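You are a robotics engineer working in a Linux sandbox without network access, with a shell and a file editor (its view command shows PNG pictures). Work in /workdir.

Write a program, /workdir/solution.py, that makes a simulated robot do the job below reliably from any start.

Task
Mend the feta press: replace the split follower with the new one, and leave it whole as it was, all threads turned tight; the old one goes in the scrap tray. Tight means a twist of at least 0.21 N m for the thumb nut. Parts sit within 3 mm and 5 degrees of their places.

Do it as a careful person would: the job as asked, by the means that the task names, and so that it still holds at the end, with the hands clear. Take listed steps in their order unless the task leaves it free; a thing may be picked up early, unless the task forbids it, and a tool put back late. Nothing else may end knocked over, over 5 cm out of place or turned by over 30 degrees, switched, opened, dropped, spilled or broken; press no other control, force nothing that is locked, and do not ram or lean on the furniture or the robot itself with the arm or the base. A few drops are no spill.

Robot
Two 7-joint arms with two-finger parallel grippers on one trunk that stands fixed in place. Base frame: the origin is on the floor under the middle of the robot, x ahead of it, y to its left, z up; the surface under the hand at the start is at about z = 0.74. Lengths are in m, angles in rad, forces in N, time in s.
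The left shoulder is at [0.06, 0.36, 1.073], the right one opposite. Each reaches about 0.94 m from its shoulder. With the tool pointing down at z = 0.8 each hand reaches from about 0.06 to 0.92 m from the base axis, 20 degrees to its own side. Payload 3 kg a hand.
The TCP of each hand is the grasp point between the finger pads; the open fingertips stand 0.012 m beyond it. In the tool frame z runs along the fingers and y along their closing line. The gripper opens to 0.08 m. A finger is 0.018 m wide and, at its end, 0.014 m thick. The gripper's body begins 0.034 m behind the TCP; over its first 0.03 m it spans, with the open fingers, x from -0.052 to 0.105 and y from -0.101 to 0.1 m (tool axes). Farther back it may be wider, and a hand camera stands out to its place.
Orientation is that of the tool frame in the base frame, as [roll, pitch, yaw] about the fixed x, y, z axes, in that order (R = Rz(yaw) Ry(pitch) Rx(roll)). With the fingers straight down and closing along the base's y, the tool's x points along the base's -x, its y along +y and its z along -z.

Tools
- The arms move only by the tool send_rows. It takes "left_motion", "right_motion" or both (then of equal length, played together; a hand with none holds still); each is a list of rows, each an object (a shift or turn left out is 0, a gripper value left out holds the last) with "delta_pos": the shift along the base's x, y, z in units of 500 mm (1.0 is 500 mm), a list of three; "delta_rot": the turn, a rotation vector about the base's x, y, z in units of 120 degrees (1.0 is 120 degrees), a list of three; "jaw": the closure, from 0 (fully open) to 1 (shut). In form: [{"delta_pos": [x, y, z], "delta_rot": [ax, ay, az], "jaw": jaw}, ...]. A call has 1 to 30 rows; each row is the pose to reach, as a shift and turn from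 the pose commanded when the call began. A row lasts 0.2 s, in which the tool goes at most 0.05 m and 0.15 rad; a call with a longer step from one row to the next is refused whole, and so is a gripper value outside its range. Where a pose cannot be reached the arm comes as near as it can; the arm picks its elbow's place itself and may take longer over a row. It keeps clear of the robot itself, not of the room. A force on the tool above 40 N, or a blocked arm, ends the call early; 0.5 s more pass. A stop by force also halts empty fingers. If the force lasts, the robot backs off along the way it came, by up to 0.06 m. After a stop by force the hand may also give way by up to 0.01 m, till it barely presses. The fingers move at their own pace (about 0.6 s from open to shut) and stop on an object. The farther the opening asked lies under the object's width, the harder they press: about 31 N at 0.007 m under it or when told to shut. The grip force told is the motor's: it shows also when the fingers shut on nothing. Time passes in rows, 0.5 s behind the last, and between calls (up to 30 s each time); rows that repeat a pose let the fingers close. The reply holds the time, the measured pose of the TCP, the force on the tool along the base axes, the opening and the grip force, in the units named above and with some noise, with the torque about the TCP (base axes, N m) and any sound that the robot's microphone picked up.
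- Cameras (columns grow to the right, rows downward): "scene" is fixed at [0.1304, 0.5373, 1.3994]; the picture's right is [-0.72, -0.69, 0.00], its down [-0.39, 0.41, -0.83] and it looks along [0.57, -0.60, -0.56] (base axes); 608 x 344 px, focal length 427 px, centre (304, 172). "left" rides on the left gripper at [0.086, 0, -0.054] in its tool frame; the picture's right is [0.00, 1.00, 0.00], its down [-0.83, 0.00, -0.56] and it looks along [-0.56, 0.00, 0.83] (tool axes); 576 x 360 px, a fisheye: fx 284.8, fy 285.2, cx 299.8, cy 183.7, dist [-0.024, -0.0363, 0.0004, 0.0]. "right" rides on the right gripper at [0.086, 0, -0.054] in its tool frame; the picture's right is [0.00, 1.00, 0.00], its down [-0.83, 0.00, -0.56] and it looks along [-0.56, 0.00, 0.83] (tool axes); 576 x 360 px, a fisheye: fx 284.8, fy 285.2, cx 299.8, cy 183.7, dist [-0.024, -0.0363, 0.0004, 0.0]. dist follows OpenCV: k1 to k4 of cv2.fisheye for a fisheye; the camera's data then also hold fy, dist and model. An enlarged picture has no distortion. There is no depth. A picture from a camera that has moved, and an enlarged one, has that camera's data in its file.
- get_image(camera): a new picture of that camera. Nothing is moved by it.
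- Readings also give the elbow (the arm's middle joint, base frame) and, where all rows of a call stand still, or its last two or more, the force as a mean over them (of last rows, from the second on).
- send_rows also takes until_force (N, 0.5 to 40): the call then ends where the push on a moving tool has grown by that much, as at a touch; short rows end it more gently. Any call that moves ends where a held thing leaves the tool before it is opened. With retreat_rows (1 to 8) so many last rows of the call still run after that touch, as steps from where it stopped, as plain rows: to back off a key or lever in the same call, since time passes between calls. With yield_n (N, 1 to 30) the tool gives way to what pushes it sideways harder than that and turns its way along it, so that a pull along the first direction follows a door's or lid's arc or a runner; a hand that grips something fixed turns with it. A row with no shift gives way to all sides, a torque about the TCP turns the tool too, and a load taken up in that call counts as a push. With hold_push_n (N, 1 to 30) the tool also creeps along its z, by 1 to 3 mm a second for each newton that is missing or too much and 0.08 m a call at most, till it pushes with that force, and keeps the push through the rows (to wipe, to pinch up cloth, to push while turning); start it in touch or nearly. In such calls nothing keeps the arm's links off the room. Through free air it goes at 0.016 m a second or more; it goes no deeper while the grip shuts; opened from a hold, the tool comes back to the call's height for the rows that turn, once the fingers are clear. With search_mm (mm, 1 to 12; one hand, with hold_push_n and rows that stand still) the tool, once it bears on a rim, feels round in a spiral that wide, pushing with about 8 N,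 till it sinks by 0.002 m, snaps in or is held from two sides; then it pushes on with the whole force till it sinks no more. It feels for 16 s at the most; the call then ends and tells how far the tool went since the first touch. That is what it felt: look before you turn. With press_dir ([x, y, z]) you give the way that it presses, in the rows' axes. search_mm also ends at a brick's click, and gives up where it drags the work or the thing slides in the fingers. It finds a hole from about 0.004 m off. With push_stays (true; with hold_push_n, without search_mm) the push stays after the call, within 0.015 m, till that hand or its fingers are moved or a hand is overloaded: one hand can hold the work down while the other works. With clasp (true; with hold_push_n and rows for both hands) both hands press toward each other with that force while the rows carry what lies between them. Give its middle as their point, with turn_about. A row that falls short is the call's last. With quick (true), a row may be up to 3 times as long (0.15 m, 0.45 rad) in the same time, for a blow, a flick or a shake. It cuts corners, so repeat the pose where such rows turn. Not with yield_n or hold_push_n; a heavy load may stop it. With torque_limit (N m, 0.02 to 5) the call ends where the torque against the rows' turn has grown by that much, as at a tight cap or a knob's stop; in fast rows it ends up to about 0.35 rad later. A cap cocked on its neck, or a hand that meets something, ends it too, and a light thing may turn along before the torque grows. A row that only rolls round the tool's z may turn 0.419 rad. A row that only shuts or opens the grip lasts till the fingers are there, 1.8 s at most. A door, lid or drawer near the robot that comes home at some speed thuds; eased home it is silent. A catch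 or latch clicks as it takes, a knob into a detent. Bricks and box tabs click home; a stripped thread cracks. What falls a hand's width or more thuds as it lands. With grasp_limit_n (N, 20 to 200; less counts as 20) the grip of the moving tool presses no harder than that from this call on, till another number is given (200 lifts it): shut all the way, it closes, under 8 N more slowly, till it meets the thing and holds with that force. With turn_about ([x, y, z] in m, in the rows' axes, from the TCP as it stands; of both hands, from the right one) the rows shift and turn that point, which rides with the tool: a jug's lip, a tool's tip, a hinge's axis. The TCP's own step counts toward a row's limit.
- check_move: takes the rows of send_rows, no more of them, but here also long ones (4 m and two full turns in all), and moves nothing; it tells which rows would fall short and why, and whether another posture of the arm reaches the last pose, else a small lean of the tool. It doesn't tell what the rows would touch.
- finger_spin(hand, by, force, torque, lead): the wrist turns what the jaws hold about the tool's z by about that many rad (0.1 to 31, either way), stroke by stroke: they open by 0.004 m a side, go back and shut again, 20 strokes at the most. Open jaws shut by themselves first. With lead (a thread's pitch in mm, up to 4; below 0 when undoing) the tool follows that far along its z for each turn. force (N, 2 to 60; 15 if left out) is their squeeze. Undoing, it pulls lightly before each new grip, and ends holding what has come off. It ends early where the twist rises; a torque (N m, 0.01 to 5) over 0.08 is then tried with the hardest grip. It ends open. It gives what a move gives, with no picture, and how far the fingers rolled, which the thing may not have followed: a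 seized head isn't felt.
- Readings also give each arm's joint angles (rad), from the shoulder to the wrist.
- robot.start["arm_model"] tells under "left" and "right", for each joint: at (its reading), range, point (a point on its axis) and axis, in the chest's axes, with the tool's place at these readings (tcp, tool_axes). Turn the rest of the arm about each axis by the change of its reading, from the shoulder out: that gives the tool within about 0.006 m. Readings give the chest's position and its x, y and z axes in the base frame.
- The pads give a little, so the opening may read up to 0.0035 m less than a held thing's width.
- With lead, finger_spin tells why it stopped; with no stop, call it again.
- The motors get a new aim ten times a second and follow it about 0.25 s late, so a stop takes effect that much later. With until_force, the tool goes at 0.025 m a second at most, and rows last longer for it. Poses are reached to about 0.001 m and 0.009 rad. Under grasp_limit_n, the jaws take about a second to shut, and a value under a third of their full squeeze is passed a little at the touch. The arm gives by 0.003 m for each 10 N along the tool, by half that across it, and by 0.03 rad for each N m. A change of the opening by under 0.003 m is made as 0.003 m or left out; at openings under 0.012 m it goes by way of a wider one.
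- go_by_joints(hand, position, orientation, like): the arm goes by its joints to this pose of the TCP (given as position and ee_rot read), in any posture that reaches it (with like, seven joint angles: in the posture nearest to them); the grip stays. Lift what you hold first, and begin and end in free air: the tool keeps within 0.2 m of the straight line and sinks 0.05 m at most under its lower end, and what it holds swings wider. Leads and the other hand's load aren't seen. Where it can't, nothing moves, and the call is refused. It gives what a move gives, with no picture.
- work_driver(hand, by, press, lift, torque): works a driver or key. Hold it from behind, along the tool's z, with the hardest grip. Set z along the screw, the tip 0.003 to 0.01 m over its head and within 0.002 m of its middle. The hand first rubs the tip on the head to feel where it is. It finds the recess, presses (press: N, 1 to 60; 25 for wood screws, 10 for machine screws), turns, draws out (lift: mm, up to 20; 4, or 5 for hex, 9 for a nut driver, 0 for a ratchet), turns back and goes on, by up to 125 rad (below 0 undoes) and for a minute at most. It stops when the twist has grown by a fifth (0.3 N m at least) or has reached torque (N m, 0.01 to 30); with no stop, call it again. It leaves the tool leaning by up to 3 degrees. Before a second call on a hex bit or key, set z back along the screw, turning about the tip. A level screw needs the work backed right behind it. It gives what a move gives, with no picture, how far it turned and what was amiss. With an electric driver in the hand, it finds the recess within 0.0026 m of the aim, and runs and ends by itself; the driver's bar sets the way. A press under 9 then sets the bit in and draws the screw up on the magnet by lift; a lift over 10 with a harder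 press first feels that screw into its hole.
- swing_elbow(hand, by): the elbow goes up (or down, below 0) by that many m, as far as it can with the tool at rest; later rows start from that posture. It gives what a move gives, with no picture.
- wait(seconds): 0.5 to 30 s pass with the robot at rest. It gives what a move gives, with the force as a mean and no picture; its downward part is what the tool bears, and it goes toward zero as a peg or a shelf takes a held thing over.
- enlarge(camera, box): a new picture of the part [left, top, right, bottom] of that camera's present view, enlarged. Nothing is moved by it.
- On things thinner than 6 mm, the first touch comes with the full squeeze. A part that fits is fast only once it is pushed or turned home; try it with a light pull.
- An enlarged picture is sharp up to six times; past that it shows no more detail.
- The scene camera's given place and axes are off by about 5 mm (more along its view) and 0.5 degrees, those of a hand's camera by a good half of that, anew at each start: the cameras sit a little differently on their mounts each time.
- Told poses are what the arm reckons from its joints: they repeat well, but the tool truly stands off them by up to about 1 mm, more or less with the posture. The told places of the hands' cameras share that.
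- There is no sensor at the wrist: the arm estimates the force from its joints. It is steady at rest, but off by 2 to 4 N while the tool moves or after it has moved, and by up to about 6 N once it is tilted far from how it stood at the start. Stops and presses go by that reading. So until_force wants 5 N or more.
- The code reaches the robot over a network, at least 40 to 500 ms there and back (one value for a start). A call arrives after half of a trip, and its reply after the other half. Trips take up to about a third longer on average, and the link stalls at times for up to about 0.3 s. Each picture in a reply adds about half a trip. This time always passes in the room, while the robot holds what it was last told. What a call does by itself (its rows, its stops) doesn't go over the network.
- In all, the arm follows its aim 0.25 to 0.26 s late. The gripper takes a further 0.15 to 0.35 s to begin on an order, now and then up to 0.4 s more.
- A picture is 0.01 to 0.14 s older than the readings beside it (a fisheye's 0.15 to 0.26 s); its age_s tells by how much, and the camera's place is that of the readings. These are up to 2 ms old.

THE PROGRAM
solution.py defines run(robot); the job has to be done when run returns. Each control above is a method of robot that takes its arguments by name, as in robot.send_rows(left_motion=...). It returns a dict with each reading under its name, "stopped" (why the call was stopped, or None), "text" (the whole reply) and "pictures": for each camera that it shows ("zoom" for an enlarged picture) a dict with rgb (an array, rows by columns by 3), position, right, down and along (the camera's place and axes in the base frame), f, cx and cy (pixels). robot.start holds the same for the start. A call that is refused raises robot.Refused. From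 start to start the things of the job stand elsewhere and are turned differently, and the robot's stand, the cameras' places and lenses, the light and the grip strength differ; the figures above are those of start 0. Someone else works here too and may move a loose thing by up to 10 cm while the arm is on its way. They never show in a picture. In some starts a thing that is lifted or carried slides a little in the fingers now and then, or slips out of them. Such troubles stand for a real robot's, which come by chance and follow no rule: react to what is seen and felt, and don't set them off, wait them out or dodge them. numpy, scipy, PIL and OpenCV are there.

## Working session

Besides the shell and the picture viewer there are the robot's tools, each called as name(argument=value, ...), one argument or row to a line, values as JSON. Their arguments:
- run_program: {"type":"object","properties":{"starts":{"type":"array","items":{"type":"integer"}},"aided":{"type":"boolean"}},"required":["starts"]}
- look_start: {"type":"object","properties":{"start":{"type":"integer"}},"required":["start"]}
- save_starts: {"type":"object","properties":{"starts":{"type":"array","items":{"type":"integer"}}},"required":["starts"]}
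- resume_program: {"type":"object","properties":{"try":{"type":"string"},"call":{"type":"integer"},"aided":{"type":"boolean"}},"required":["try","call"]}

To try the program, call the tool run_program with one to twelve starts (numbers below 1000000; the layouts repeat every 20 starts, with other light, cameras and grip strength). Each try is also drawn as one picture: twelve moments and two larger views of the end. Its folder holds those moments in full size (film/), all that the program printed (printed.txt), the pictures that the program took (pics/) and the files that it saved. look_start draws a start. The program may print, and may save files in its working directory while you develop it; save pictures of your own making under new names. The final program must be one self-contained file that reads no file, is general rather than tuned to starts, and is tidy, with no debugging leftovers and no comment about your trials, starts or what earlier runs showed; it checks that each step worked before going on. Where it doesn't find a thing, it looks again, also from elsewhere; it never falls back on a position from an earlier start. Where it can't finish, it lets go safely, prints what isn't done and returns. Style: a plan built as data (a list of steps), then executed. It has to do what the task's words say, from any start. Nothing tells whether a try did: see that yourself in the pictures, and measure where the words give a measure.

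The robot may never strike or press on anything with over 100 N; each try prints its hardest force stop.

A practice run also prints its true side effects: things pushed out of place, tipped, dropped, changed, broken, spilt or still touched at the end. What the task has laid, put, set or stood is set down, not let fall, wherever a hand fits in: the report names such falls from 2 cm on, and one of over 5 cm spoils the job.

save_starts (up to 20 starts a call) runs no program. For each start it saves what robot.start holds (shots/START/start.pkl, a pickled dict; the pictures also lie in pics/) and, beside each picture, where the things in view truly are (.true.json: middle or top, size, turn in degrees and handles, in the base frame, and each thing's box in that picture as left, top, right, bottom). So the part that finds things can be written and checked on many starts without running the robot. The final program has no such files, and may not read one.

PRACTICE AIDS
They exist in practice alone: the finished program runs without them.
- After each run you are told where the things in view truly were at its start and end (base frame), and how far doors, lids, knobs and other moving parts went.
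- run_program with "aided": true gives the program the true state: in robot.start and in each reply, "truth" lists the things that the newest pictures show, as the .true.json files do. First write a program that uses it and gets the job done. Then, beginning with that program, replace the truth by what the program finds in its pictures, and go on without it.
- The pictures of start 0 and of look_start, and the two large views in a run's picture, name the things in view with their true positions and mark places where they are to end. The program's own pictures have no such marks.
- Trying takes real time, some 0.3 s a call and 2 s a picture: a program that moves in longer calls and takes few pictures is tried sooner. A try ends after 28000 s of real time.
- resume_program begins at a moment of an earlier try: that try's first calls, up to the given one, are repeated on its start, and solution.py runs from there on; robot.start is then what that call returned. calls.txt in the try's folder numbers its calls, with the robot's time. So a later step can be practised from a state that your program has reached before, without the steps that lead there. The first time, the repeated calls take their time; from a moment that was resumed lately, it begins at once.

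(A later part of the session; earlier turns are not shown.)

```bash
cd /workdir && for s in 127; do echo == $s; tac runs/019_start$s/log.txt | awk '{print} /DROP/{exit}' | tac | sed 's/STOP stopped in row/STOP r/; s/the commanded.*//' | cut -c1-200 | head -130; done
```

```text
== 127
 471.2 DROP right nut [599.5, -142.7, 957.4]
 471.2    HEARD ['heard: thud']
 472.7   #296 r n0 o40 [599.1, -143.5, 957.5] y2.23 e [-0.5, -0.6, 0.5] F [2.1, 0.4, 1.6] Tz 0.04 w39.4 j7 -1.57 
 474.9 TROUBLE Trouble('the right nut has slipped from the right hand') 
 474.9 STEP recover
 477.6   #300 r n2 o43 [599.1, -143.5, 957.5] y2.23 e [-0.5, -0.6, 0.5] F [2.3, 0.6, 1.7] Tz 0.06 w42.9 j7 -1.57 
 481.6   #301 r n17  [629.6, -120.9, 963.5] y0.00 e [-0.2, -0.8, 0.5] F [1.4, 0.4, 1.3] Tz 0.05 w42.9 j7 0.56 
 481.6  GAUGE 079_r_right_nut FAIL 0.17/0.08 w0.05 [636.4, -131.1, 901.5] d [6.6, -11.0, -0.5] yaw 20.2 tilt 0.5  TRUE d[39.4, 12.9, 132.5] tilt 0
 484.1   #303 r n4 o80 [539.3, -143.8, 1015.3] y0.00 e [-0.2, -0.5, 0.3] F [2.1, 0.5, 0.5] Tz 0.16 w80.0 j7 0.42 
 484.1  GAUGE 081_r_right_nut OK 0.82/0.70 w0.25 [597.2, -143.4, 769.1] d [0.9, 0.9, 0.1] yaw -3.9 tilt 0.4  TRUE d[0.3, 0.6, 0.1] tilt 0
 484.1  SEEK 080_r_seek_right_nut True [597.2, -143.4, 769.1] cpu 9.3
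 494.8   #306 r n3  [567.2, -143.6, 963.3] y0.00 e [-0.1, -0.2, 0.3] F [0.6, 0.0, 0.5] Tz 0.07 w80.0 j7 0.50 
 494.8  GAUGE 082_r_right_nut OK 0.81/0.72 w0.25 [597.2, -143.0, 768.9] d [-0.0, 0.4, -0.1] yaw -3.8 tilt 1.0  TRUE d[0.3, 0.9, -0.1] tilt 0
 503.8   #308 r n22 o0 [584.3, -142.5, 957.3] y2.02 e [-0.2, -0.0, 0.2] F [1.1, -0.9, 3.0] Tz 0.18 w0.0 j7 -0.28 
 506.2   #309 r n9  [590.8, -142.2, 955.3] y3.00 e [0.0, -0.1, 0.3] F [2.4, -0.3, 1.5] Tz 0.07 w0.0 j7 -0.64 
 511.2   #310 r n22  [590.7, -142.1, 846.8] y3.00 e [-0.1, 0.0, 0.8] F [2.5, -0.2, 2.4] Tz 0.31 w0.0 j7 -0.49 
 513.0   #311 r n9  [591.1, -142.3, 827.5] y2.99 e [0.0, 0.0, 0.0] F [1.5, -0.3, 4.0] Tz 0.2 w0.0 j7 -0.47 STOP r 6 (right hand): the force on the tool changed by as much as was asked; 
 514.3   #312 r n20  [591.0, -142.1, 827.4] y2.98 e [0.0, 0.0, 0.0] F [2.1, -1.5, 4.5] Tz 0.26 w0.0 j7 -0.46 STOP r 3 (right hand): the force on the tool changed by as much as was asked; 
 515.9   #313 r n5  [590.7, -142.4, 856.7] y2.98 e [-0.3, -0.3, -0.7] F [2.0, -2.1, 3.2] Tz 0.19 w0.0 j7 -0.50 
 517.2   #314 r n4  [590.6, -142.2, 954.8] y2.98 e [-0.4, -0.1, -0.2] F [2.9, 0.1, 0.7] Tz 0.01 w0.0 j7 -0.64 
 523.2   #315 r n22 o80 [551.3, -143.0, 998.3] y0.37 e [-0.3, -0.2, -0.7] F [0.8, -0.4, -0.2] Tz 0.0 w79.6 j7 0.38 
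 525.6   #316 r n9  [536.9, -143.3, 1014.6] y0.00 e [-0.3, -0.3, -0.4] F [0.7, -1.0, 0.8] Tz 0.0 w79.6 j7 0.41 
 525.6  GAUGE 084_r_right_nut OK 0.81/0.71 w0.25 [597.2, -142.9, 769.2] d [0.9, 0.8, 0.2] yaw -3.8 tilt 0.5  TRUE d[0.2, 1.1, 0.2] tilt 0
 525.6  SEEK 083_r_seek_right_nut True [597.2, -142.9, 769.2] cpu 8.2
 535.3   #319 r n3  [567.2, -143.3, 961.9] y0.00 e [-0.0, -0.4, -1.1] F [-0.4, -1.4, 1.3] Tz 0.0 w79.6 j7 0.48 
 535.3  GAUGE 085_r_right_nut OK 0.82/0.73 w0.25 [597.0, -143.7, 769.0] d [-0.2, -0.8, 0.0] yaw -4.0 tilt 1.0  TRUE d[0.1, 0.2, 0.0] tilt 0
 544.8   #321 r n22 o0 [584.0, -142.9, 956.6] y2.02 e [-0.3, -0.0, -0.5] F [2.0, -1.1, 2.9] Tz 0.23 w0.0 j7 -0.27 
 547.2   #322 r n9  [590.0, -143.1, 955.0] y3.00 e [-0.6, -0.3, -0.0] F [3.5, 0.4, 2.2] Tz -0.04 w0.0 j7 -0.64 
 552.2   #323 r n22  [590.3, -142.9, 846.0] y3.00 e [-0.3, -0.1, -0.1] F [2.9, -1.6, 1.3] Tz 0.36 w0.0 j7 -0.49 
 553.8   #324 r n9  [590.2, -142.3, 829.2] y3.01 e [0.0, 0.0, 0.0] F [2.4, -1.7, 2.7] Tz 0.26 w0.0 j7 -0.47 STOP r 5 (right hand): the force on the tool changed by as much as was asked; 
 555.1   #325 r n21  [590.1, -142.5, 828.8] y3.01 e [0.0, 0.0, 0.0] F [3.4, -0.8, 1.6] Tz 0.17 w0.0 j7 -0.46 STOP r 3 (right hand): the force on the tool changed by as much as was asked; 
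 556.6   #326 r n5  [590.0, -143.2, 858.3] y3.01 e [-0.1, -0.7, -0.5] F [2.4, -0.9, 0.3] Tz 0.1 w0.0 j7 -0.50 
 558.0   #327 r n4  [589.9, -143.0, 955.0] y3.01 e [-0.2, -0.5, -0.0] F [3.3, 0.3, 1.6] Tz 0.05 w0.0 j7 -0.64 
 560.4   #328 r n22 o80 [583.6, -143.1, 963.1] y-2.75 e [0.0, 0.0, 0.0] F [2.5, -1.9, 0.0] Tz 0.3 w80.0 j7 -0.29 STOP the hand fell short of its aim
 560.4 TROUBLE Trouble('the right hand was stopped: the hand fell short of its aim') 
 560.4 STEP recover
 562.7   #330 r n2 o80 [583.5, -142.9, 963.0] y-2.75 e [-0.1, 0.2, -0.1] F [2.5, -1.9, 0.0] Tz 0.32 w80.0 j7 -0.29 
 564.1   #331 r n4  [583.7, -142.8, 1049.5] y-2.75 e [0.1, 0.3, -0.5] F [3.3, -2.4, 0.0] Tz 0.32 w80.0 j7 -0.24 
 568.8  UNWIND [420.3, -460.1, 1049.9] [-0.41, -0.518, 0.133, 2.637, 0.077, 1.023, -0.335]
 571.9   #333 r n12  [629.3, -119.8, 963.1] y0.00 e [-0.5, 0.3, 0.1] F [1.9, 0.8, 1.3] Tz 0.01 w80.0 j7 0.54 
 571.9  GAUGE 086_r_right_nut FAIL 0.16/0.08 w0.05 [636.8, -130.8, 900.9] d [7.1, -10.7, -1.1] yaw 20.2 tilt 0.3  TRUE d[39.9, 13.2, 131.9] tilt 0
 573.7   #335 r n4 o80 [536.9, -143.5, 1015.0] y0.00 e [-0.1, 0.2, -0.0] F [0.3, -2.3, 1.1] Tz -0.02 w80.0 j7 0.42 
 573.7  GAUGE 088_r_right_nut OK 0.81/0.71 w0.25 [597.1, -143.0, 769.2] d [0.9, 0.9, 0.2] yaw -4.0 tilt 0.5  TRUE d[0.2, 1.0, 0.2] tilt 0
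 573.7  SEEK 087_r_seek_right_nut True [597.1, -143.0, 769.2] cpu 11.1
 586.3   #338 r n3  [566.8, -143.0, 963.2] y0.00 e [-0.4, -0.0, 0.2] F [0.9, 0.3, 1.5] Tz -0.02 w80.0 j7 0.48 
 586.3  GAUGE 089_r_right_nut OK 0.82/0.73 w0.25 [597.0, -143.3, 769.0] d [-0.2, -0.3, 0.0] yaw -4.1 tilt 0.7  TRUE d[0.1, 0.6, 0.0] tilt 0
 596.7   #340 r n22 o0 [584.2, -142.8, 957.1] y2.02 e [-0.1, -0.2, -0.0] F [1.2, 0.0, 1.2] Tz 0.03 w0.0 j7 -0.26 
 599.1   #341 r n9  [589.8, -142.1, 955.2] y3.00 e [-0.7, 0.3, 0.2] F [2.1, -0.3, 1.2] Tz 0.13 w0.0 j7 -0.64 
 604.1   #342 r n22  [590.4, -142.3, 846.4] y3.00 e [-0.1, 0.1, 0.3] F [1.6, -1.4, 1.9] Tz 0.34 w0.0 j7 -0.47 
 605.8   #343 r n9  [589.8, -142.0, 827.9] y3.00 e [0.0, 0.0, 0.0] F [1.8, -0.7, 2.6] Tz 0.23 w0.0 j7 -0.45 STOP r 6 (right hand): the force on the tool changed by as much as was asked; 
 607.0   #344 r n20  [590.1, -141.9, 827.8] y2.99 e [0.0, 0.0, 0.0] F [2.4, -1.6, 2.3] Tz 0.29 w0.0 j7 -0.45 STOP r 3 (right hand): the force on the tool changed by as much as was asked; 
 608.5   #345 r n5  [590.5, -142.7, 857.1] y2.99 e [0.4, -0.8, -0.7] F [3.0, 0.3, 0.7] Tz 0.02 w0.0 j7 -0.49 
 609.9   #346 r n4  [590.2, -141.8, 954.5] y2.99 e [0.1, 0.1, -0.5] F [0.9, -1.0, 0.7] Tz 0.19 w0.0 j7 -0.64 
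 612.6   #347 r n22 o80 [583.3, -142.6, 962.1] y-2.76 e [0.0, 0.0, 0.0] F [3.4, -1.3, 1.7] Tz 0.32 w79.6 j7 -0.38 STOP the hand fell short of its aim
 612.6 TROUBLE Trouble('the right hand was stopped: the hand fell short of its aim') 
 612.6 STEP recover
 614.9   #349 r n2 o80 [583.3, -142.6, 962.0] y-2.76 e [0.0, 0.0, -0.1] F [3.3, -1.3, 1.4] Tz 0.32 w79.6 j7 -0.37 
 616.6   #350 r n4  [584.0, -141.9, 1050.1] y-2.76 e [0.7, 0.7, 0.1] F [2.5, -0.8, 1.3] Tz 0.29 w79.6 j7 -0.21 
 621.3  UNWIND [420.2, -460.1, 1050.1] [-0.407, -0.518, 0.131, 2.637, 0.075, 1.023, -0.33]
 625.0   #352 r n12  [629.3, -120.3, 963.1] y0.00 e [-0.5, -0.2, 0.1] F [1.2, 0.5, 1.7] Tz 0.06 w79.6 j7 0.55 
 625.0  GAUGE 090_r_right_nut FAIL 0.16/0.09 w0.04 [637.1, -131.2, 900.2] d [7.4, -11.1, -1.8] yaw 20.2 tilt 0.5  TRUE d[40.2, 12.8, 131.2] tilt 0
 626.9   #354 r n4 o80 [536.4, -143.7, 1014.7] y0.00 e [-0.6, -0.4, -0.3] F [1.1, -0.7, 0.6] Tz 0.11 w79.6 j7 0.42 
 626.9  GAUGE 092_r_right_nut OK 0.81/0.71 w0.25 [597.2, -143.2, 769.1] d [1.3, 0.8, 0.1] yaw -4.1 tilt 0.5  TRUE d[0.3, 0.8, 0.1] tilt 0
 626.9  SEEK 091_r_seek_right_nut True [597.2, -143.2, 769.1] cpu 10.8
 639.2   #357 r n3  [566.8, -143.6, 963.0] y0.00 e [-0.5, -0.4, -0.0] F [0.6, -0.1, 1.8] Tz 0.07 w79.6 j7 0.49 
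 639.2  GAUGE 093_r_right_nut OK 0.80/0.73 w0.25 [597.5, -142.9, 769.0] d [0.2, 0.2, 0.0] yaw -4.0 tilt 0.6  TRUE d[0.6, 1.0, 0.0] tilt 0
 649.3   #359 r n22 o0 [584.4, -143.4, 956.8] y2.02 e [-0.3, -1.1, -0.3] F [1.6, -0.3, 3.5] Tz 0.1 w0.0 j7 -0.26 
 651.6   #360 r n9  [590.6, -142.3, 955.5] y3.00 e [-0.4, -0.3, 0.5] F [3.9, -0.7, 0.9] Tz 0.09 w0.0 j7 -0.64 
 656.6   #361 r n22  [590.8, -142.6, 846.2] y3.00 e [-0.2, -0.6, 0.1] F [2.7, -2.1, 2.3] Tz 0.5 w0.0 j7 -0.48 
 658.3   #362 r n9  [590.6, -142.3, 827.7] y2.99 e [0.0, 0.0, 0.0] F [2.5, -1.4, 4.2] Tz 0.31 w0.0 j7 -0.45 STOP r 5 (right hand): the force on the tool changed by as much as was asked; 
 659.6   #363 r n20  [590.3, -142.4, 827.7] y3.00 e [0.0, 0.0, 0.0] F [3.1, -0.9, 4.4] Tz 0.24 w0.0 j7 -0.45 STOP r 3 (right hand): the force on the tool changed by as much as was asked; 
 661.9   #364 r n5  [590.9, -141.9, 857.0] y3.00 e [0.6, 0.5, -0.7] F [1.7, -0.5, 1.8] Tz 0.18 w0.0 j7 -0.49 
 663.3   #365 r n4  [590.5, -142.0, 954.5] y3.00 e [0.2, 0.4, -0.5] F [3.5, 0.2, 0.7] Tz -0.01 w0.0 j7 -0.64 
 665.7   #366 r n22 o80 [584.1, -141.6, 962.5] y-2.76 e [0.0, 0.0, 0.0] F [3.5, -0.8, 0.6] Tz 0.2 w80.0 j7 -0.29 STOP the hand fell short of its aim
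 665.7 TROUBLE Trouble('the right hand was stopped: the hand fell short of its aim') 
 665.7 STEP recover
 668.0   #368 r n2 o80 [584.1, -141.4, 962.5] y-2.76 e [0.0, 0.2, 0.0] F [3.5, -0.8, 0.5] Tz 0.21 w80.0 j7 -0.29 
 669.4   #369 r n4  [584.2, -141.1, 1049.7] y-2.76 e [0.1, 0.5, -0.3] F [2.2, -1.1, 1.7] Tz 0.24 w80.0 j7 -0.22 
 674.1  UNWIND [420.2, -460.1, 1050.1] [-0.393, -0.522, 0.119, 2.642, 0.068, 1.016, -0.326]
 677.2   #371 r n12  [629.6, -119.7, 962.2] y0.00 e [-0.2, 0.4, -0.8] F [0.4, -0.6, 0.6] Tz 0.07 w80.0 j7 0.55 
 677.2  GAUGE 094_r_right_nut FAIL 0.16/0.07 w0.05 [637.0, -130.7, 900.8] d [7.2, -10.6, -1.2] yaw 20.2 tilt 0.7  TRUE d[40.0, 13.2, 131.8] tilt 0
 679.0   #373 r n4 o80 [537.6, -143.0, 1014.8] y0.00 e [0.1, -0.1, -0.2] F [1.0, -0.7, 1.6] Tz -0.01 w80.0 j7 0.42 
 679.0  GAUGE 096_r_right_nut OK 0.81/0.70 w0.25 [597.1, -143.1, 769.1] d [1.1, 0.6, 0.1] yaw -4.0 tilt 0.5  TRUE d[0.2, 0.9, 0.1] tilt 0
 679.0  SEEK 095_r_seek_right_nut True [597.1, -143.1, 769.1] cpu 8.2
 688.6   #376 r n3  [566.7, -143.2, 962.5] y0.00 e [-0.5, -0.1, -0.5] F [0.8, 0.7, 0.6] Tz 0.06 w80.0 j7 0.49 
 688.6  GAUGE 097_r_right_nut OK 0.82/0.73 w0.25 [597.4, -143.7, 769.1] d [0.2, -0.6, 0.1] yaw -4.0 tilt 0.6  TRUE d[0.5, 0.3, 0.1] tilt 0
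 697.4   #378 r n22 o0 [584.7, -142.5, 957.1] y2.02 e [0.1, 0.4, -0.0] F [1.1, -1.1, 0.9] Tz 0.14 w0.0 j7 -0.26 
 699.8   #379 r n9  [590.5, -142.8, 955.5] y3.00 e [-0.4, 0.0, 0.5] F [3.1, 0.5, 2.6] Tz 0.07 w0.0 j7 -0.64 
 704.8   #380 r n22  [590.9, -143.0, 846.7] y3.00 e [-0.0, -0.2, 0.5] F [2.4, -0.4, 1.7] Tz 0.3 w0.0 j7 -0.48 
 706.6   #381 r n9  [590.6, -142.3, 827.9] y2.99 e [0.0, 0.0, 0.0] F [3.1, -1.3, 4.6] Tz 0.15 w0.0 j7 -0.45 STOP r 6 (right hand): the force on the tool changed by as much as was asked; 
 707.7   #382 r n20  [590.6, -141.9, 827.7] y2.98 e [0.0, 0.0, 0.0] F [3.4, -1.6, 4.3] Tz 0.22 w0.0 j7 -0.45 STOP r 3 (right hand): the force on the tool changed by as much as was asked; 
 709.3   #383 r n5  [590.8, -142.7, 857.3] y2.98 e [0.2, -0.8, -0.4] F [2.3, -1.5, 0.6] Tz 0.09 w0.0 j7 -0.49 
 710.7   #384 r n4  [590.6, -142.7, 955.0] y2.98 e [0.0, -0.8, -0.0] F [1.7, -0.5, 2.2] Tz 0.08 w0.0 j7 -0.64 
 716.5   #385 r n22 o80 [551.8, -143.9, 998.5] y0.36 e [0.2, -0.7, -0.5] F [2.0, 0.2, 0.4] Tz -0.19 w80.0 j7 0.38 
 718.9   #386 r n9  [537.6, -144.7, 1015.0] y0.00 e [0.2, -1.0, -0.0] F [2.1, -0.6, 1.0] Tz -0.01 w80.0 j7 0.41 
 718.9  GAUGE 099_r_right_nut OK 0.82/0.71 w0.25 [597.0, -143.0, 769.2] d [0.8, 0.8, 0.2] yaw -4.0 tilt 0.5  TRUE d[0.1, 0.9, 0.2] tilt 0
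 718.9  SEEK 098_r_seek_right_nut True [597.0, -143.0, 769.2] cpu 9.3
 729.6   #389 r n3  [567.2, -144.5, 962.5] y0.00 e [0.1, -1.4, -0.5] F [-2.0, 1.4, 2.5] Tz 0.04 w80.0 j7 0.47 
 729.6  GAUGE 100_r_right_nut OK 0.82/0.74 w0.25 [597.1, -143.5, 769.0] d [0.0, -0.5, 0.0] yaw -4.0 tilt 0.7  TRUE d[0.2, 0.4, 0.0] tilt 0
 738.5   #391 r n22 o0 [584.5, -143.5, 957.0] y2.02 e [0.1, -0.7, -0.1] F [2.3, -1.3, 0.8] Tz 0.23 w0.0 j7 -0.27 
 740.9   #392 r n9  [590.6, -143.6, 954.6] y3.00 e [-0.0, -1.0, -0.4] F [1.8, 0.4, 0.0] Tz 0.14 w0.0 j7 -0.63 
 745.9   #393 r n22  [591.0, -143.6, 845.8] y3.00 e [0.4, -1.0, -0.3] F [2.0, -1.9, 2.3] Tz 0.34 w0.0 j7 -0.47 
 747.6   #394 r n9  [590.8, -142.8, 828.3] y3.00 e [0.0, 0.0, 0.0] F [2.9, -1.2, 4.2] Tz 0.17 w0.0 j7 -0.45 STOP r 6 (right hand): the force on the tool changed by as much as was asked; 
 748.9   #395 r n20  [590.3, -143.0, 828.0] y2.99 e [0.0, 0.0, 0.0] F [2.5, -0.3, 2.3] Tz 0.18 w0.0 j7 -0.44 STOP r 3 (right hand): the force on the tool changed by as much as was asked; 
 750.5   #396 r n5  [590.7, -144.0, 857.9] y2.99 e [0.4, -1.0, -0.1] F [2.0, 0.1, 0.2] Tz -0.1 w0.0 j7 -0.49 
 751.9   #397 r n4  [590.5, -143.4, 954.9] y2.99 e [0.2, -0.4, -0.1] F [3.0, -1.7, 1.6] Tz 0.12 w0.0 j7 -0.64 
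 754.2   #398 r n22 o80 [584.0, -143.6, 962.2] y-2.75 e [0.0, 0.0, 0.0] F [2.7, -1.1, 0.9] Tz 0.22 w80.0 j7 -0.29 STOP the hand fell short of its aim
 754.2 TROUBLE Trouble('the right hand was stopped: the hand fell short of its aim') 
 754.2 STEP recover
 756.5   #400 r n2 o80 [584.0, -143.3, 962.2] y-2.75 e [0.0, 0.3, 0.0] F [2.6, -1.0, 1.3] Tz 0.25 w80.0 j7 -0.29 
 757.9   #401 r n4  [583.4, -143.8, 1050.2] y-2.75 e [-0.6, -0.2, 0.2] F [3.4, -0.3, 0.6] Tz 0.24 w80.0 j7 -0.25 
 762.6  UNWIND [420.3, -459.7, 1050.3] [-0.407, -0.52, 0.131, 2.639, 0.077, 1.021, -0.332]
 765.6   #403 r n12  [629.7, -119.7, 962.7] y0.00 e [-0.1, 0.4, -0.3] F [-0.5, -1.1, 1.0] Tz 0.04 w80.0 j7 0.54 
 765.6  GAUGE 101_r_right_nut FAIL 0.17/0.07 w0.05 [637.6, -130.9, 900.4] d [7.8, -10.8, -1.6] yaw 20.2 tilt 0.6  TRUE d[40.6, 13.0, 131.4] tilt 0
 767.4   #405 r n4 o80 [536.5, -144.1, 1014.5] y0.00 e [-0.6, -0.6, -0.5] F [1.7, -0.3, 0.9] Tz -0.03 w80.0 j7 0.42 
 767.4  GAUGE 103_r_right_nut OK 0.81/0.71 w0.23 [597.0, -143.3, 769.1] d [1.4, 0.6, 0.1] yaw -4.0 tilt 0.5  TRUE d[0.1, 0.7, 0.1] tilt 0
 767.4  SEEK 102_r_seek_right_nut True [597.0, -143.3, 769.1] cpu 9.3
 778.1   #408 r n3  [566.8, -143.8, 962.6] y0.00 e [-0.3, -0.5, -0.4] F [1.7, 0.1, 0.7] Tz -0.02 w80.0 j7 0.48 
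 778.1  GAUGE 104_r_right_nut OK 0.83/0.74 w0.24 [597.6, -143.0, 769.1] d [0.6, 0.4, 0.1] yaw -3.9 tilt 0.6  TRUE d[0.7, 1.0, 0.1] tilt 0
 787.0   #410 r n22 o0 [585.2, -143.4, 956.6] y2.02 e [0.5, -1.0, -0.5] F [2.2, -1.3, 1.0] Tz 0.2 w0.0 j7 -0.26 
 789.4   #411 r n9  [590.9, -143.0, 954.4] y3.00 e [-0.2, -0.9, -0.6] F [2.7, -0.7, 2.4] Tz 0.14 w0.0 j7 -0.64 
 794.4   #412 r n22  [591.5, -142.1, 846.2] y3.00 e [0.4, -0.0, 0.0] F [2.6, -1.8, 2.2] Tz 0.42 w0.0 j7 -0.47 
 796.2   #413 r n9  [591.0, -142.1, 827.6] y2.99 e [0.0, 0.0, 0.0] F [3.0, -1.6, 3.0] Tz 0.24 w0.0 j7 -0.45 STOP r 6 (right hand): the force on the tool changed by as much as was asked; 
 797.4   #414 r n20  [590.8, -141.9, 827.4] y2.98 e [0.0, 0.0, 0.0] F [2.8, -2.0, 3.9] Tz 0.24 w0.0 j7 -0.45 STOP r 3 (right hand): the force on the tool changed by as much as was asked; 
 799.0   #415 r n5  [591.0, -142.5, 857.2] y2.98 e [0.2, -0.6, -0.2] F [1.3, -0.5, 0.5] Tz -0.01 w0.0 j7 -0.48 
 800.4   #416 r n4  [591.0, -141.8, 954.7] y2.98 e [0.2, 0.1, -0.3] F [1.5, -0.1, 1.7] Tz 0.08 w0.0 j7 -0.64 
 803.4   #417 r n22 o80 [584.3, -142.2, 962.6] y-2.77 e [0.0, 0.0, 0.0] F [2.8, -0.8, 1.7] Tz 0.11 w80.0 j7 -0.38 STOP the hand fell short of its aim
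 803.4 TROUBLE Trouble('the right hand was stopped: the hand fell short of its aim') 
 803.4 STEP recover
 805.7   #419 r n2 o80 [584.3, -142.3, 962.6] y-2.77 e [0.0, -0.1, 0.0] F [2.7, -0.9, 1.6] Tz 0.12 w80.0 j7 -0.38 
```

```bash
cd /workdir && wc -l src/* && cat src/a_head.py src/b_shapes.py src/c_models.py
```

```text
   77 src/a_head.py
  129 src/b_shapes.py
   51 src/c_models.py
  142 src/d_vision.py
  216 src/e_arm.py
  230 src/f_scene.py
  610 src/g_job.py
   57 src/h_plan.py
 1512 total
"""Mend the feta press: swap its split follower for the new one and put it together again.

Parts are found by fitting the outlines of simple solid models to the edges in the hand
cameras' pictures. The job is the list PLAN at the end of this file; every step checks its result.
Lengths are in m, except in the part models, which are written in mm.
"""
from dataclasses import dataclass, field, replace
from functools import cached_property

import cv2
import numpy as np
from scipy.spatial.transform import Rotation

cv2.setNumThreads(1)

MM = 0.001
UP = np.array([0.0, 0.0, 1.0])


class Trouble(Exception):
    """A step did not work out; it may be tried again."""


def turn(yaw):
    return Rotation.from_rotvec(yaw * UP).as_matrix()


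def rotvec(matrix):
    return Rotation.from_matrix(matrix).as_rotvec()


def spin(vector):
    return Rotation.from_rotvec(vector).as_matrix()


def wrap(angle, period=2 * np.pi):
    return (angle + period / 2) % period - period / 2


def gap(a, b):
    """Level distance between two points."""
    return float(np.hypot(a[0] - b[0], a[1] - b[1]))


def at_height(point, z):
    return np.array([point[0], point[1], z])


def grid(*ticks):
    return np.stack(np.meshgrid(*ticks), -1).reshape(-1, len(ticks))


@dataclass
class Pose:
    p: np.ndarray
    R: np.ndarray = field(default_factory=lambda: np.eye(3))

    def __call__(self, points):
        return np.asarray(points) @ self.R.T + self.p

    def __mul__(self, other):
        return Pose(self(other.p), self.R @ other.R)

    def inverse(self):
        return Pose(-self.R.T @ self.p, self.R.T)

    def shifted(self, by):
        return Pose(self.p + by, self.R)

    @property
    def yaw(self):
        return float(np.arctan2(self.R[1, 0], self.R[0, 0]))

    @property
    def tilt(self):
        return float(np.arccos(np.clip(self.R[2, 2], -1, 1)))


# ---------------------------------------------------------------- models of the things

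@dataclass
class Solid:
    """An upright cylinder (half is its radius) or box (half is a pair), in m; hollow if it has a wall."""
    centre: np.ndarray
    half: object
    z0: float
    z1: float
    drawn: bool = True
    wall: float = 0.0

    def blocks(self, points, eye, slack):
        """Which of the points this solid hides from the eye."""
        start = points - [*self.centre, 0.0]
        ray = eye - points
        ray = np.where(np.abs(ray) < 1e-9, 1e-9, ray)
        spans = [np.array([self.z0 + slack - start[:, 2], self.z1 - slack - start[:, 2]]) / ray[:, 2]]
        if np.isscalar(self.half):
            a = (ray[:, :2] ** 2).sum(1)
            b = (ray[:, :2] * start[:, :2]).sum(1)
            c = (start[:, :2] ** 2).sum(1) - (self.half - slack) ** 2
            root = np.sqrt(np.maximum(b * b - a * c, 0))
            spans.append(np.array([-b - root, -b + root]) / a)
        else:
            for k in (0, 1):
                half = self.half[k] - slack
                spans.append(np.array([-half - start[:, k], half - start[:, k]]) / ray[:, k])
        enter = np.max([s.min(0) for s in spans], 0)
        leave = np.min([s.max(0) for s in spans], 0)
        hidden = np.minimum(leave, 1) > np.maximum(enter, 0)
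        if self.wall:
            at_rim = points + ray * spans[0][1][:, None]
            hidden &= np.maximum(self.outside(points), self.outside(at_rim)) > -self.wall
        return hidden

    def outside(self, points):
        """Level distances of the points from the solid's footprint, below 0 inside it."""
        offset = np.abs(points[:, :2] - self.centre)
        return np.hypot(*offset.T) - self.half if np.isscalar(self.half) else (offset - self.half).max(1)

    def clearance(self, points):
        """How far the points pass beside the solid when they come down from above."""
        outside = self.outside(points[points[:, 2] < self.z1 + MM])
        return (np.maximum(outside, -outside - self.wall) if self.wall else outside).min(initial=1.0)

    def swallows(self, points, depth):
        """Does any of the points lie so deep within the solid, or within its hollow?"""
        level = points[(points[:, 2] > self.z0) & (points[:, 2] < self.z1 - depth)]
        return self.outside(level).min(initial=1.0) < -depth

    def edges(self, eye, step):
        """Points and tangents along the edges and, for a cylinder, its two flanks as the eye sees them."""
        x, y = self.centre
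        if np.isscalar(self.half):
            lines = [circle(x, y, z, self.half, step) for z in (self.z0, self.z1)]
            bearing = np.arctan2(eye[1] - y, eye[0] - x)
            spread = np.arccos(min(1.0, self.half / max(gap(eye, self.centre), 1e-9)))
            feet = [(x + self.half * np.cos(a), y + self.half * np.sin(a))
                    for a in (bearing - spread, bearing + spread)]
        else:
            feet = [(x + i * self.half[0], y + j * self.half[1]) for i, j in ((1, 1), (1, -1), (-1, -1), (-1, 1))]
            lines = [segment((*feet[k - 1], z), (*feet[k], z), step) for k in range(4) for z in (self.z0, self.z1)]
        return lines + [segment((*foot, self.z0), (*foot, self.z1), step) for foot in feet]


def circle(x, y, z, radius, step):
    angles = np.linspace(0, 2 * np.pi, max(16, int(2 * np.pi * radius / step)), endpoint=False)
    cos, sin, zero = np.cos(angles), np.sin(angles), 0 * angles
    return np.c_[x + radius * cos, y + radius * sin, z + zero], np.c_[-sin, cos, zero]


def segment(a, b, step):
    a, b = np.array(a), np.array(b)
    length = np.linalg.norm(b - a)
    count = max(1, int(length / step))
    share = (np.arange(count)[:, None] + 0.5) / count
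    return a + share * (b - a), np.tile((b - a) / length, (count, 1))


def cylinder(radius, z0, z1, y=0.0, drawn=True, wall=0.0):
    return Solid(np.array([0.0, y]) * MM, radius * MM, z0 * MM, z1 * MM, drawn, wall * MM)


def box(length, width, z0, z1, y=0.0, wall=0.0):
    return Solid(np.array([0.0, y]) * MM, (length / 2 * MM, width / 2 * MM), z0 * MM, z1 * MM, True, wall * MM)


@dataclass
class Shape:
    """Solids, and rings (x, y, z, radius in mm) drawn on their faces; step is the outline's grain."""
    solids: list
    rings: list = field(default_factory=list)
    step: float = 1.5 * MM

    @cached_property
    def points(self):
        """Points along the solids' edges, and halfway from there to their middles."""
        points = []
        for solid in self.solids:
            edges = np.vstack([line[0] for line in solid.edges(UP, 5 * MM)])
            points += [edges, (edges + [*solid.centre, (solid.z0 + solid.z1) / 2]) / 2]
        return np.vstack(points)

    def outline(self, pose, eye, screens=(), coarse=1.0):
        """The edge points that the eye sees, with their tangents; screens are (shape, pose) in the way."""
        own_eye, step = pose.inverse()(eye), self.step * coarse
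        lines = [line for solid in self.solids if solid.drawn for line in solid.edges(own_eye, step)]
        lines += [circle(*(np.array(ring) * MM), step / 2) for ring in self.rings]
        points, tangents = (np.vstack(column) for column in zip(*lines))
        seen = ~self.hides(points, own_eye, 0.15 * MM)
        points, tangents = pose(points[seen]), tangents[seen] @ pose.R.T
        for shape, place in screens:
            seen = ~shape.hides(place.inverse()(points), place.inverse()(eye), 0.15 * MM)
            points, tangents = points[seen], tangents[seen]
        return points, tangents

    def hides(self, points, eye, slack):
        return np.any([solid.blocks(points, eye, slack) for solid in self.solids], 0)

    def depth(self, rotation):
        """How far the shape reaches below its origin when it is turned so."""
        return max(0.0, -(self.points @ rotation[2]).min())

    def solids_at(self, offset):
        return [replace(solid, centre=solid.centre + offset[:2], z0=solid.z0 + offset[2], z1=solid.z1 + offset[2])
                for solid in self.solids]


@dataclass(eq=False)
class Kind:
    """A sort of thing.

    period: the turn after which it looks the same, 0 if it is round. grip: the TCP's height over its foot.
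    tips: the angles from upright at which it may come to rest after a fall.
    """
    shape: Shape
    height: float
    period: float = 0.0
    width: float = 0.0
    grip: float = 0.0
    tips: tuple = ()

    @property
    def grain(self):
        """The step of a search for it in a wide picture."""
        return 1.4 * self.shape.step

    @property
    def small(self):
        """A picture tells how far off a large thing is; a small one is taken to lie on the ground."""
        return self.shape.step < 2 * MM

    def resting(self, point, rotation):
        """Its pose when it rests, turned so, with its middle over this point of the ground."""
        return Pose(point - at_height(rotation[:, 2] * self.height / 2, -self.shape.depth(rotation)), rotation)

    def attitudes(self):
        """The ways in which it may lie other than upright."""
        return [turn(yaw) @ spin([0, tip, 0]) for tip in self.tips
                for yaw in np.linspace(0, 2 * np.pi, 1 if tip == np.pi else 16 if self.small else 24, endpoint=False)]


STUD_SPAN = 75
NUT = Kind(Shape([cylinder(15.9, 6.3, 15), cylinder(9, 0, 6.3), cylinder(14.6, 15, 15.9, drawn=False)],
                 [(0, 0, 16, 4.33), (0, 0, 16, 14.9), (0, 0, 0, 4.33)]),
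           16 * MM, width=31 * MM, grip=14 * MM, tips=(0.95, np.pi / 2, np.pi))
SPACER = Kind(Shape([cylinder(11, 0.6, 19.6)], [(0, 0, 20, 4.6), (0, 0, 0, 4.6)]),
              20 * MM, width=22 * MM, grip=16 * MM, tips=(np.pi / 2,))
BAR = Kind(Shape([box(31.6, 196, 0, 16)], [(0, STUD_SPAN, 16, 5), (0, -STUD_SPAN, 16, 5)], 3 * MM),
           16 * MM, np.pi, width=32 * MM, grip=17 * MM)
FOLLOWER = Kind(Shape([cylinder(43.5, 1.5, 28.6), cylinder(14.8, 28.6, 88.8)], step=3 * MM),
                90 * MM, width=30 * MM, grip=78 * MM, tips=(0.6, np.pi / 2, 2.05))
HOOP = Kind(Shape([cylinder(47.9, 8, 60, wall=3.3)], [(0, 0, 60, 44.6)]), 60 * MM)
STUD = Kind(Shape([cylinder(4, -10, -1.5), cylinder(2.9, -1.5, -0.1, drawn=False)], [(0, 0, 0, 2.95)], 0.8 * MM), 0.0)
BASE = Kind(Shape([box(130, 200, 0, 20), cylinder(3.8, 26, 157, y=STUD_SPAN), cylinder(3.8, 26, 157, y=-STUD_SPAN)],
                  step=4 * MM), 158 * MM, np.pi)
TRAY = Kind(Shape([box(138, 138, 0, 24.5, wall=5)], step=4 * MM), 25 * MM, np.pi / 2)
BOARD = Kind(Shape([box(260, 700, 0, 9), box(244, 684, 8.5, 9.1)], step=7 * MM), 9 * MM, np.pi)
```

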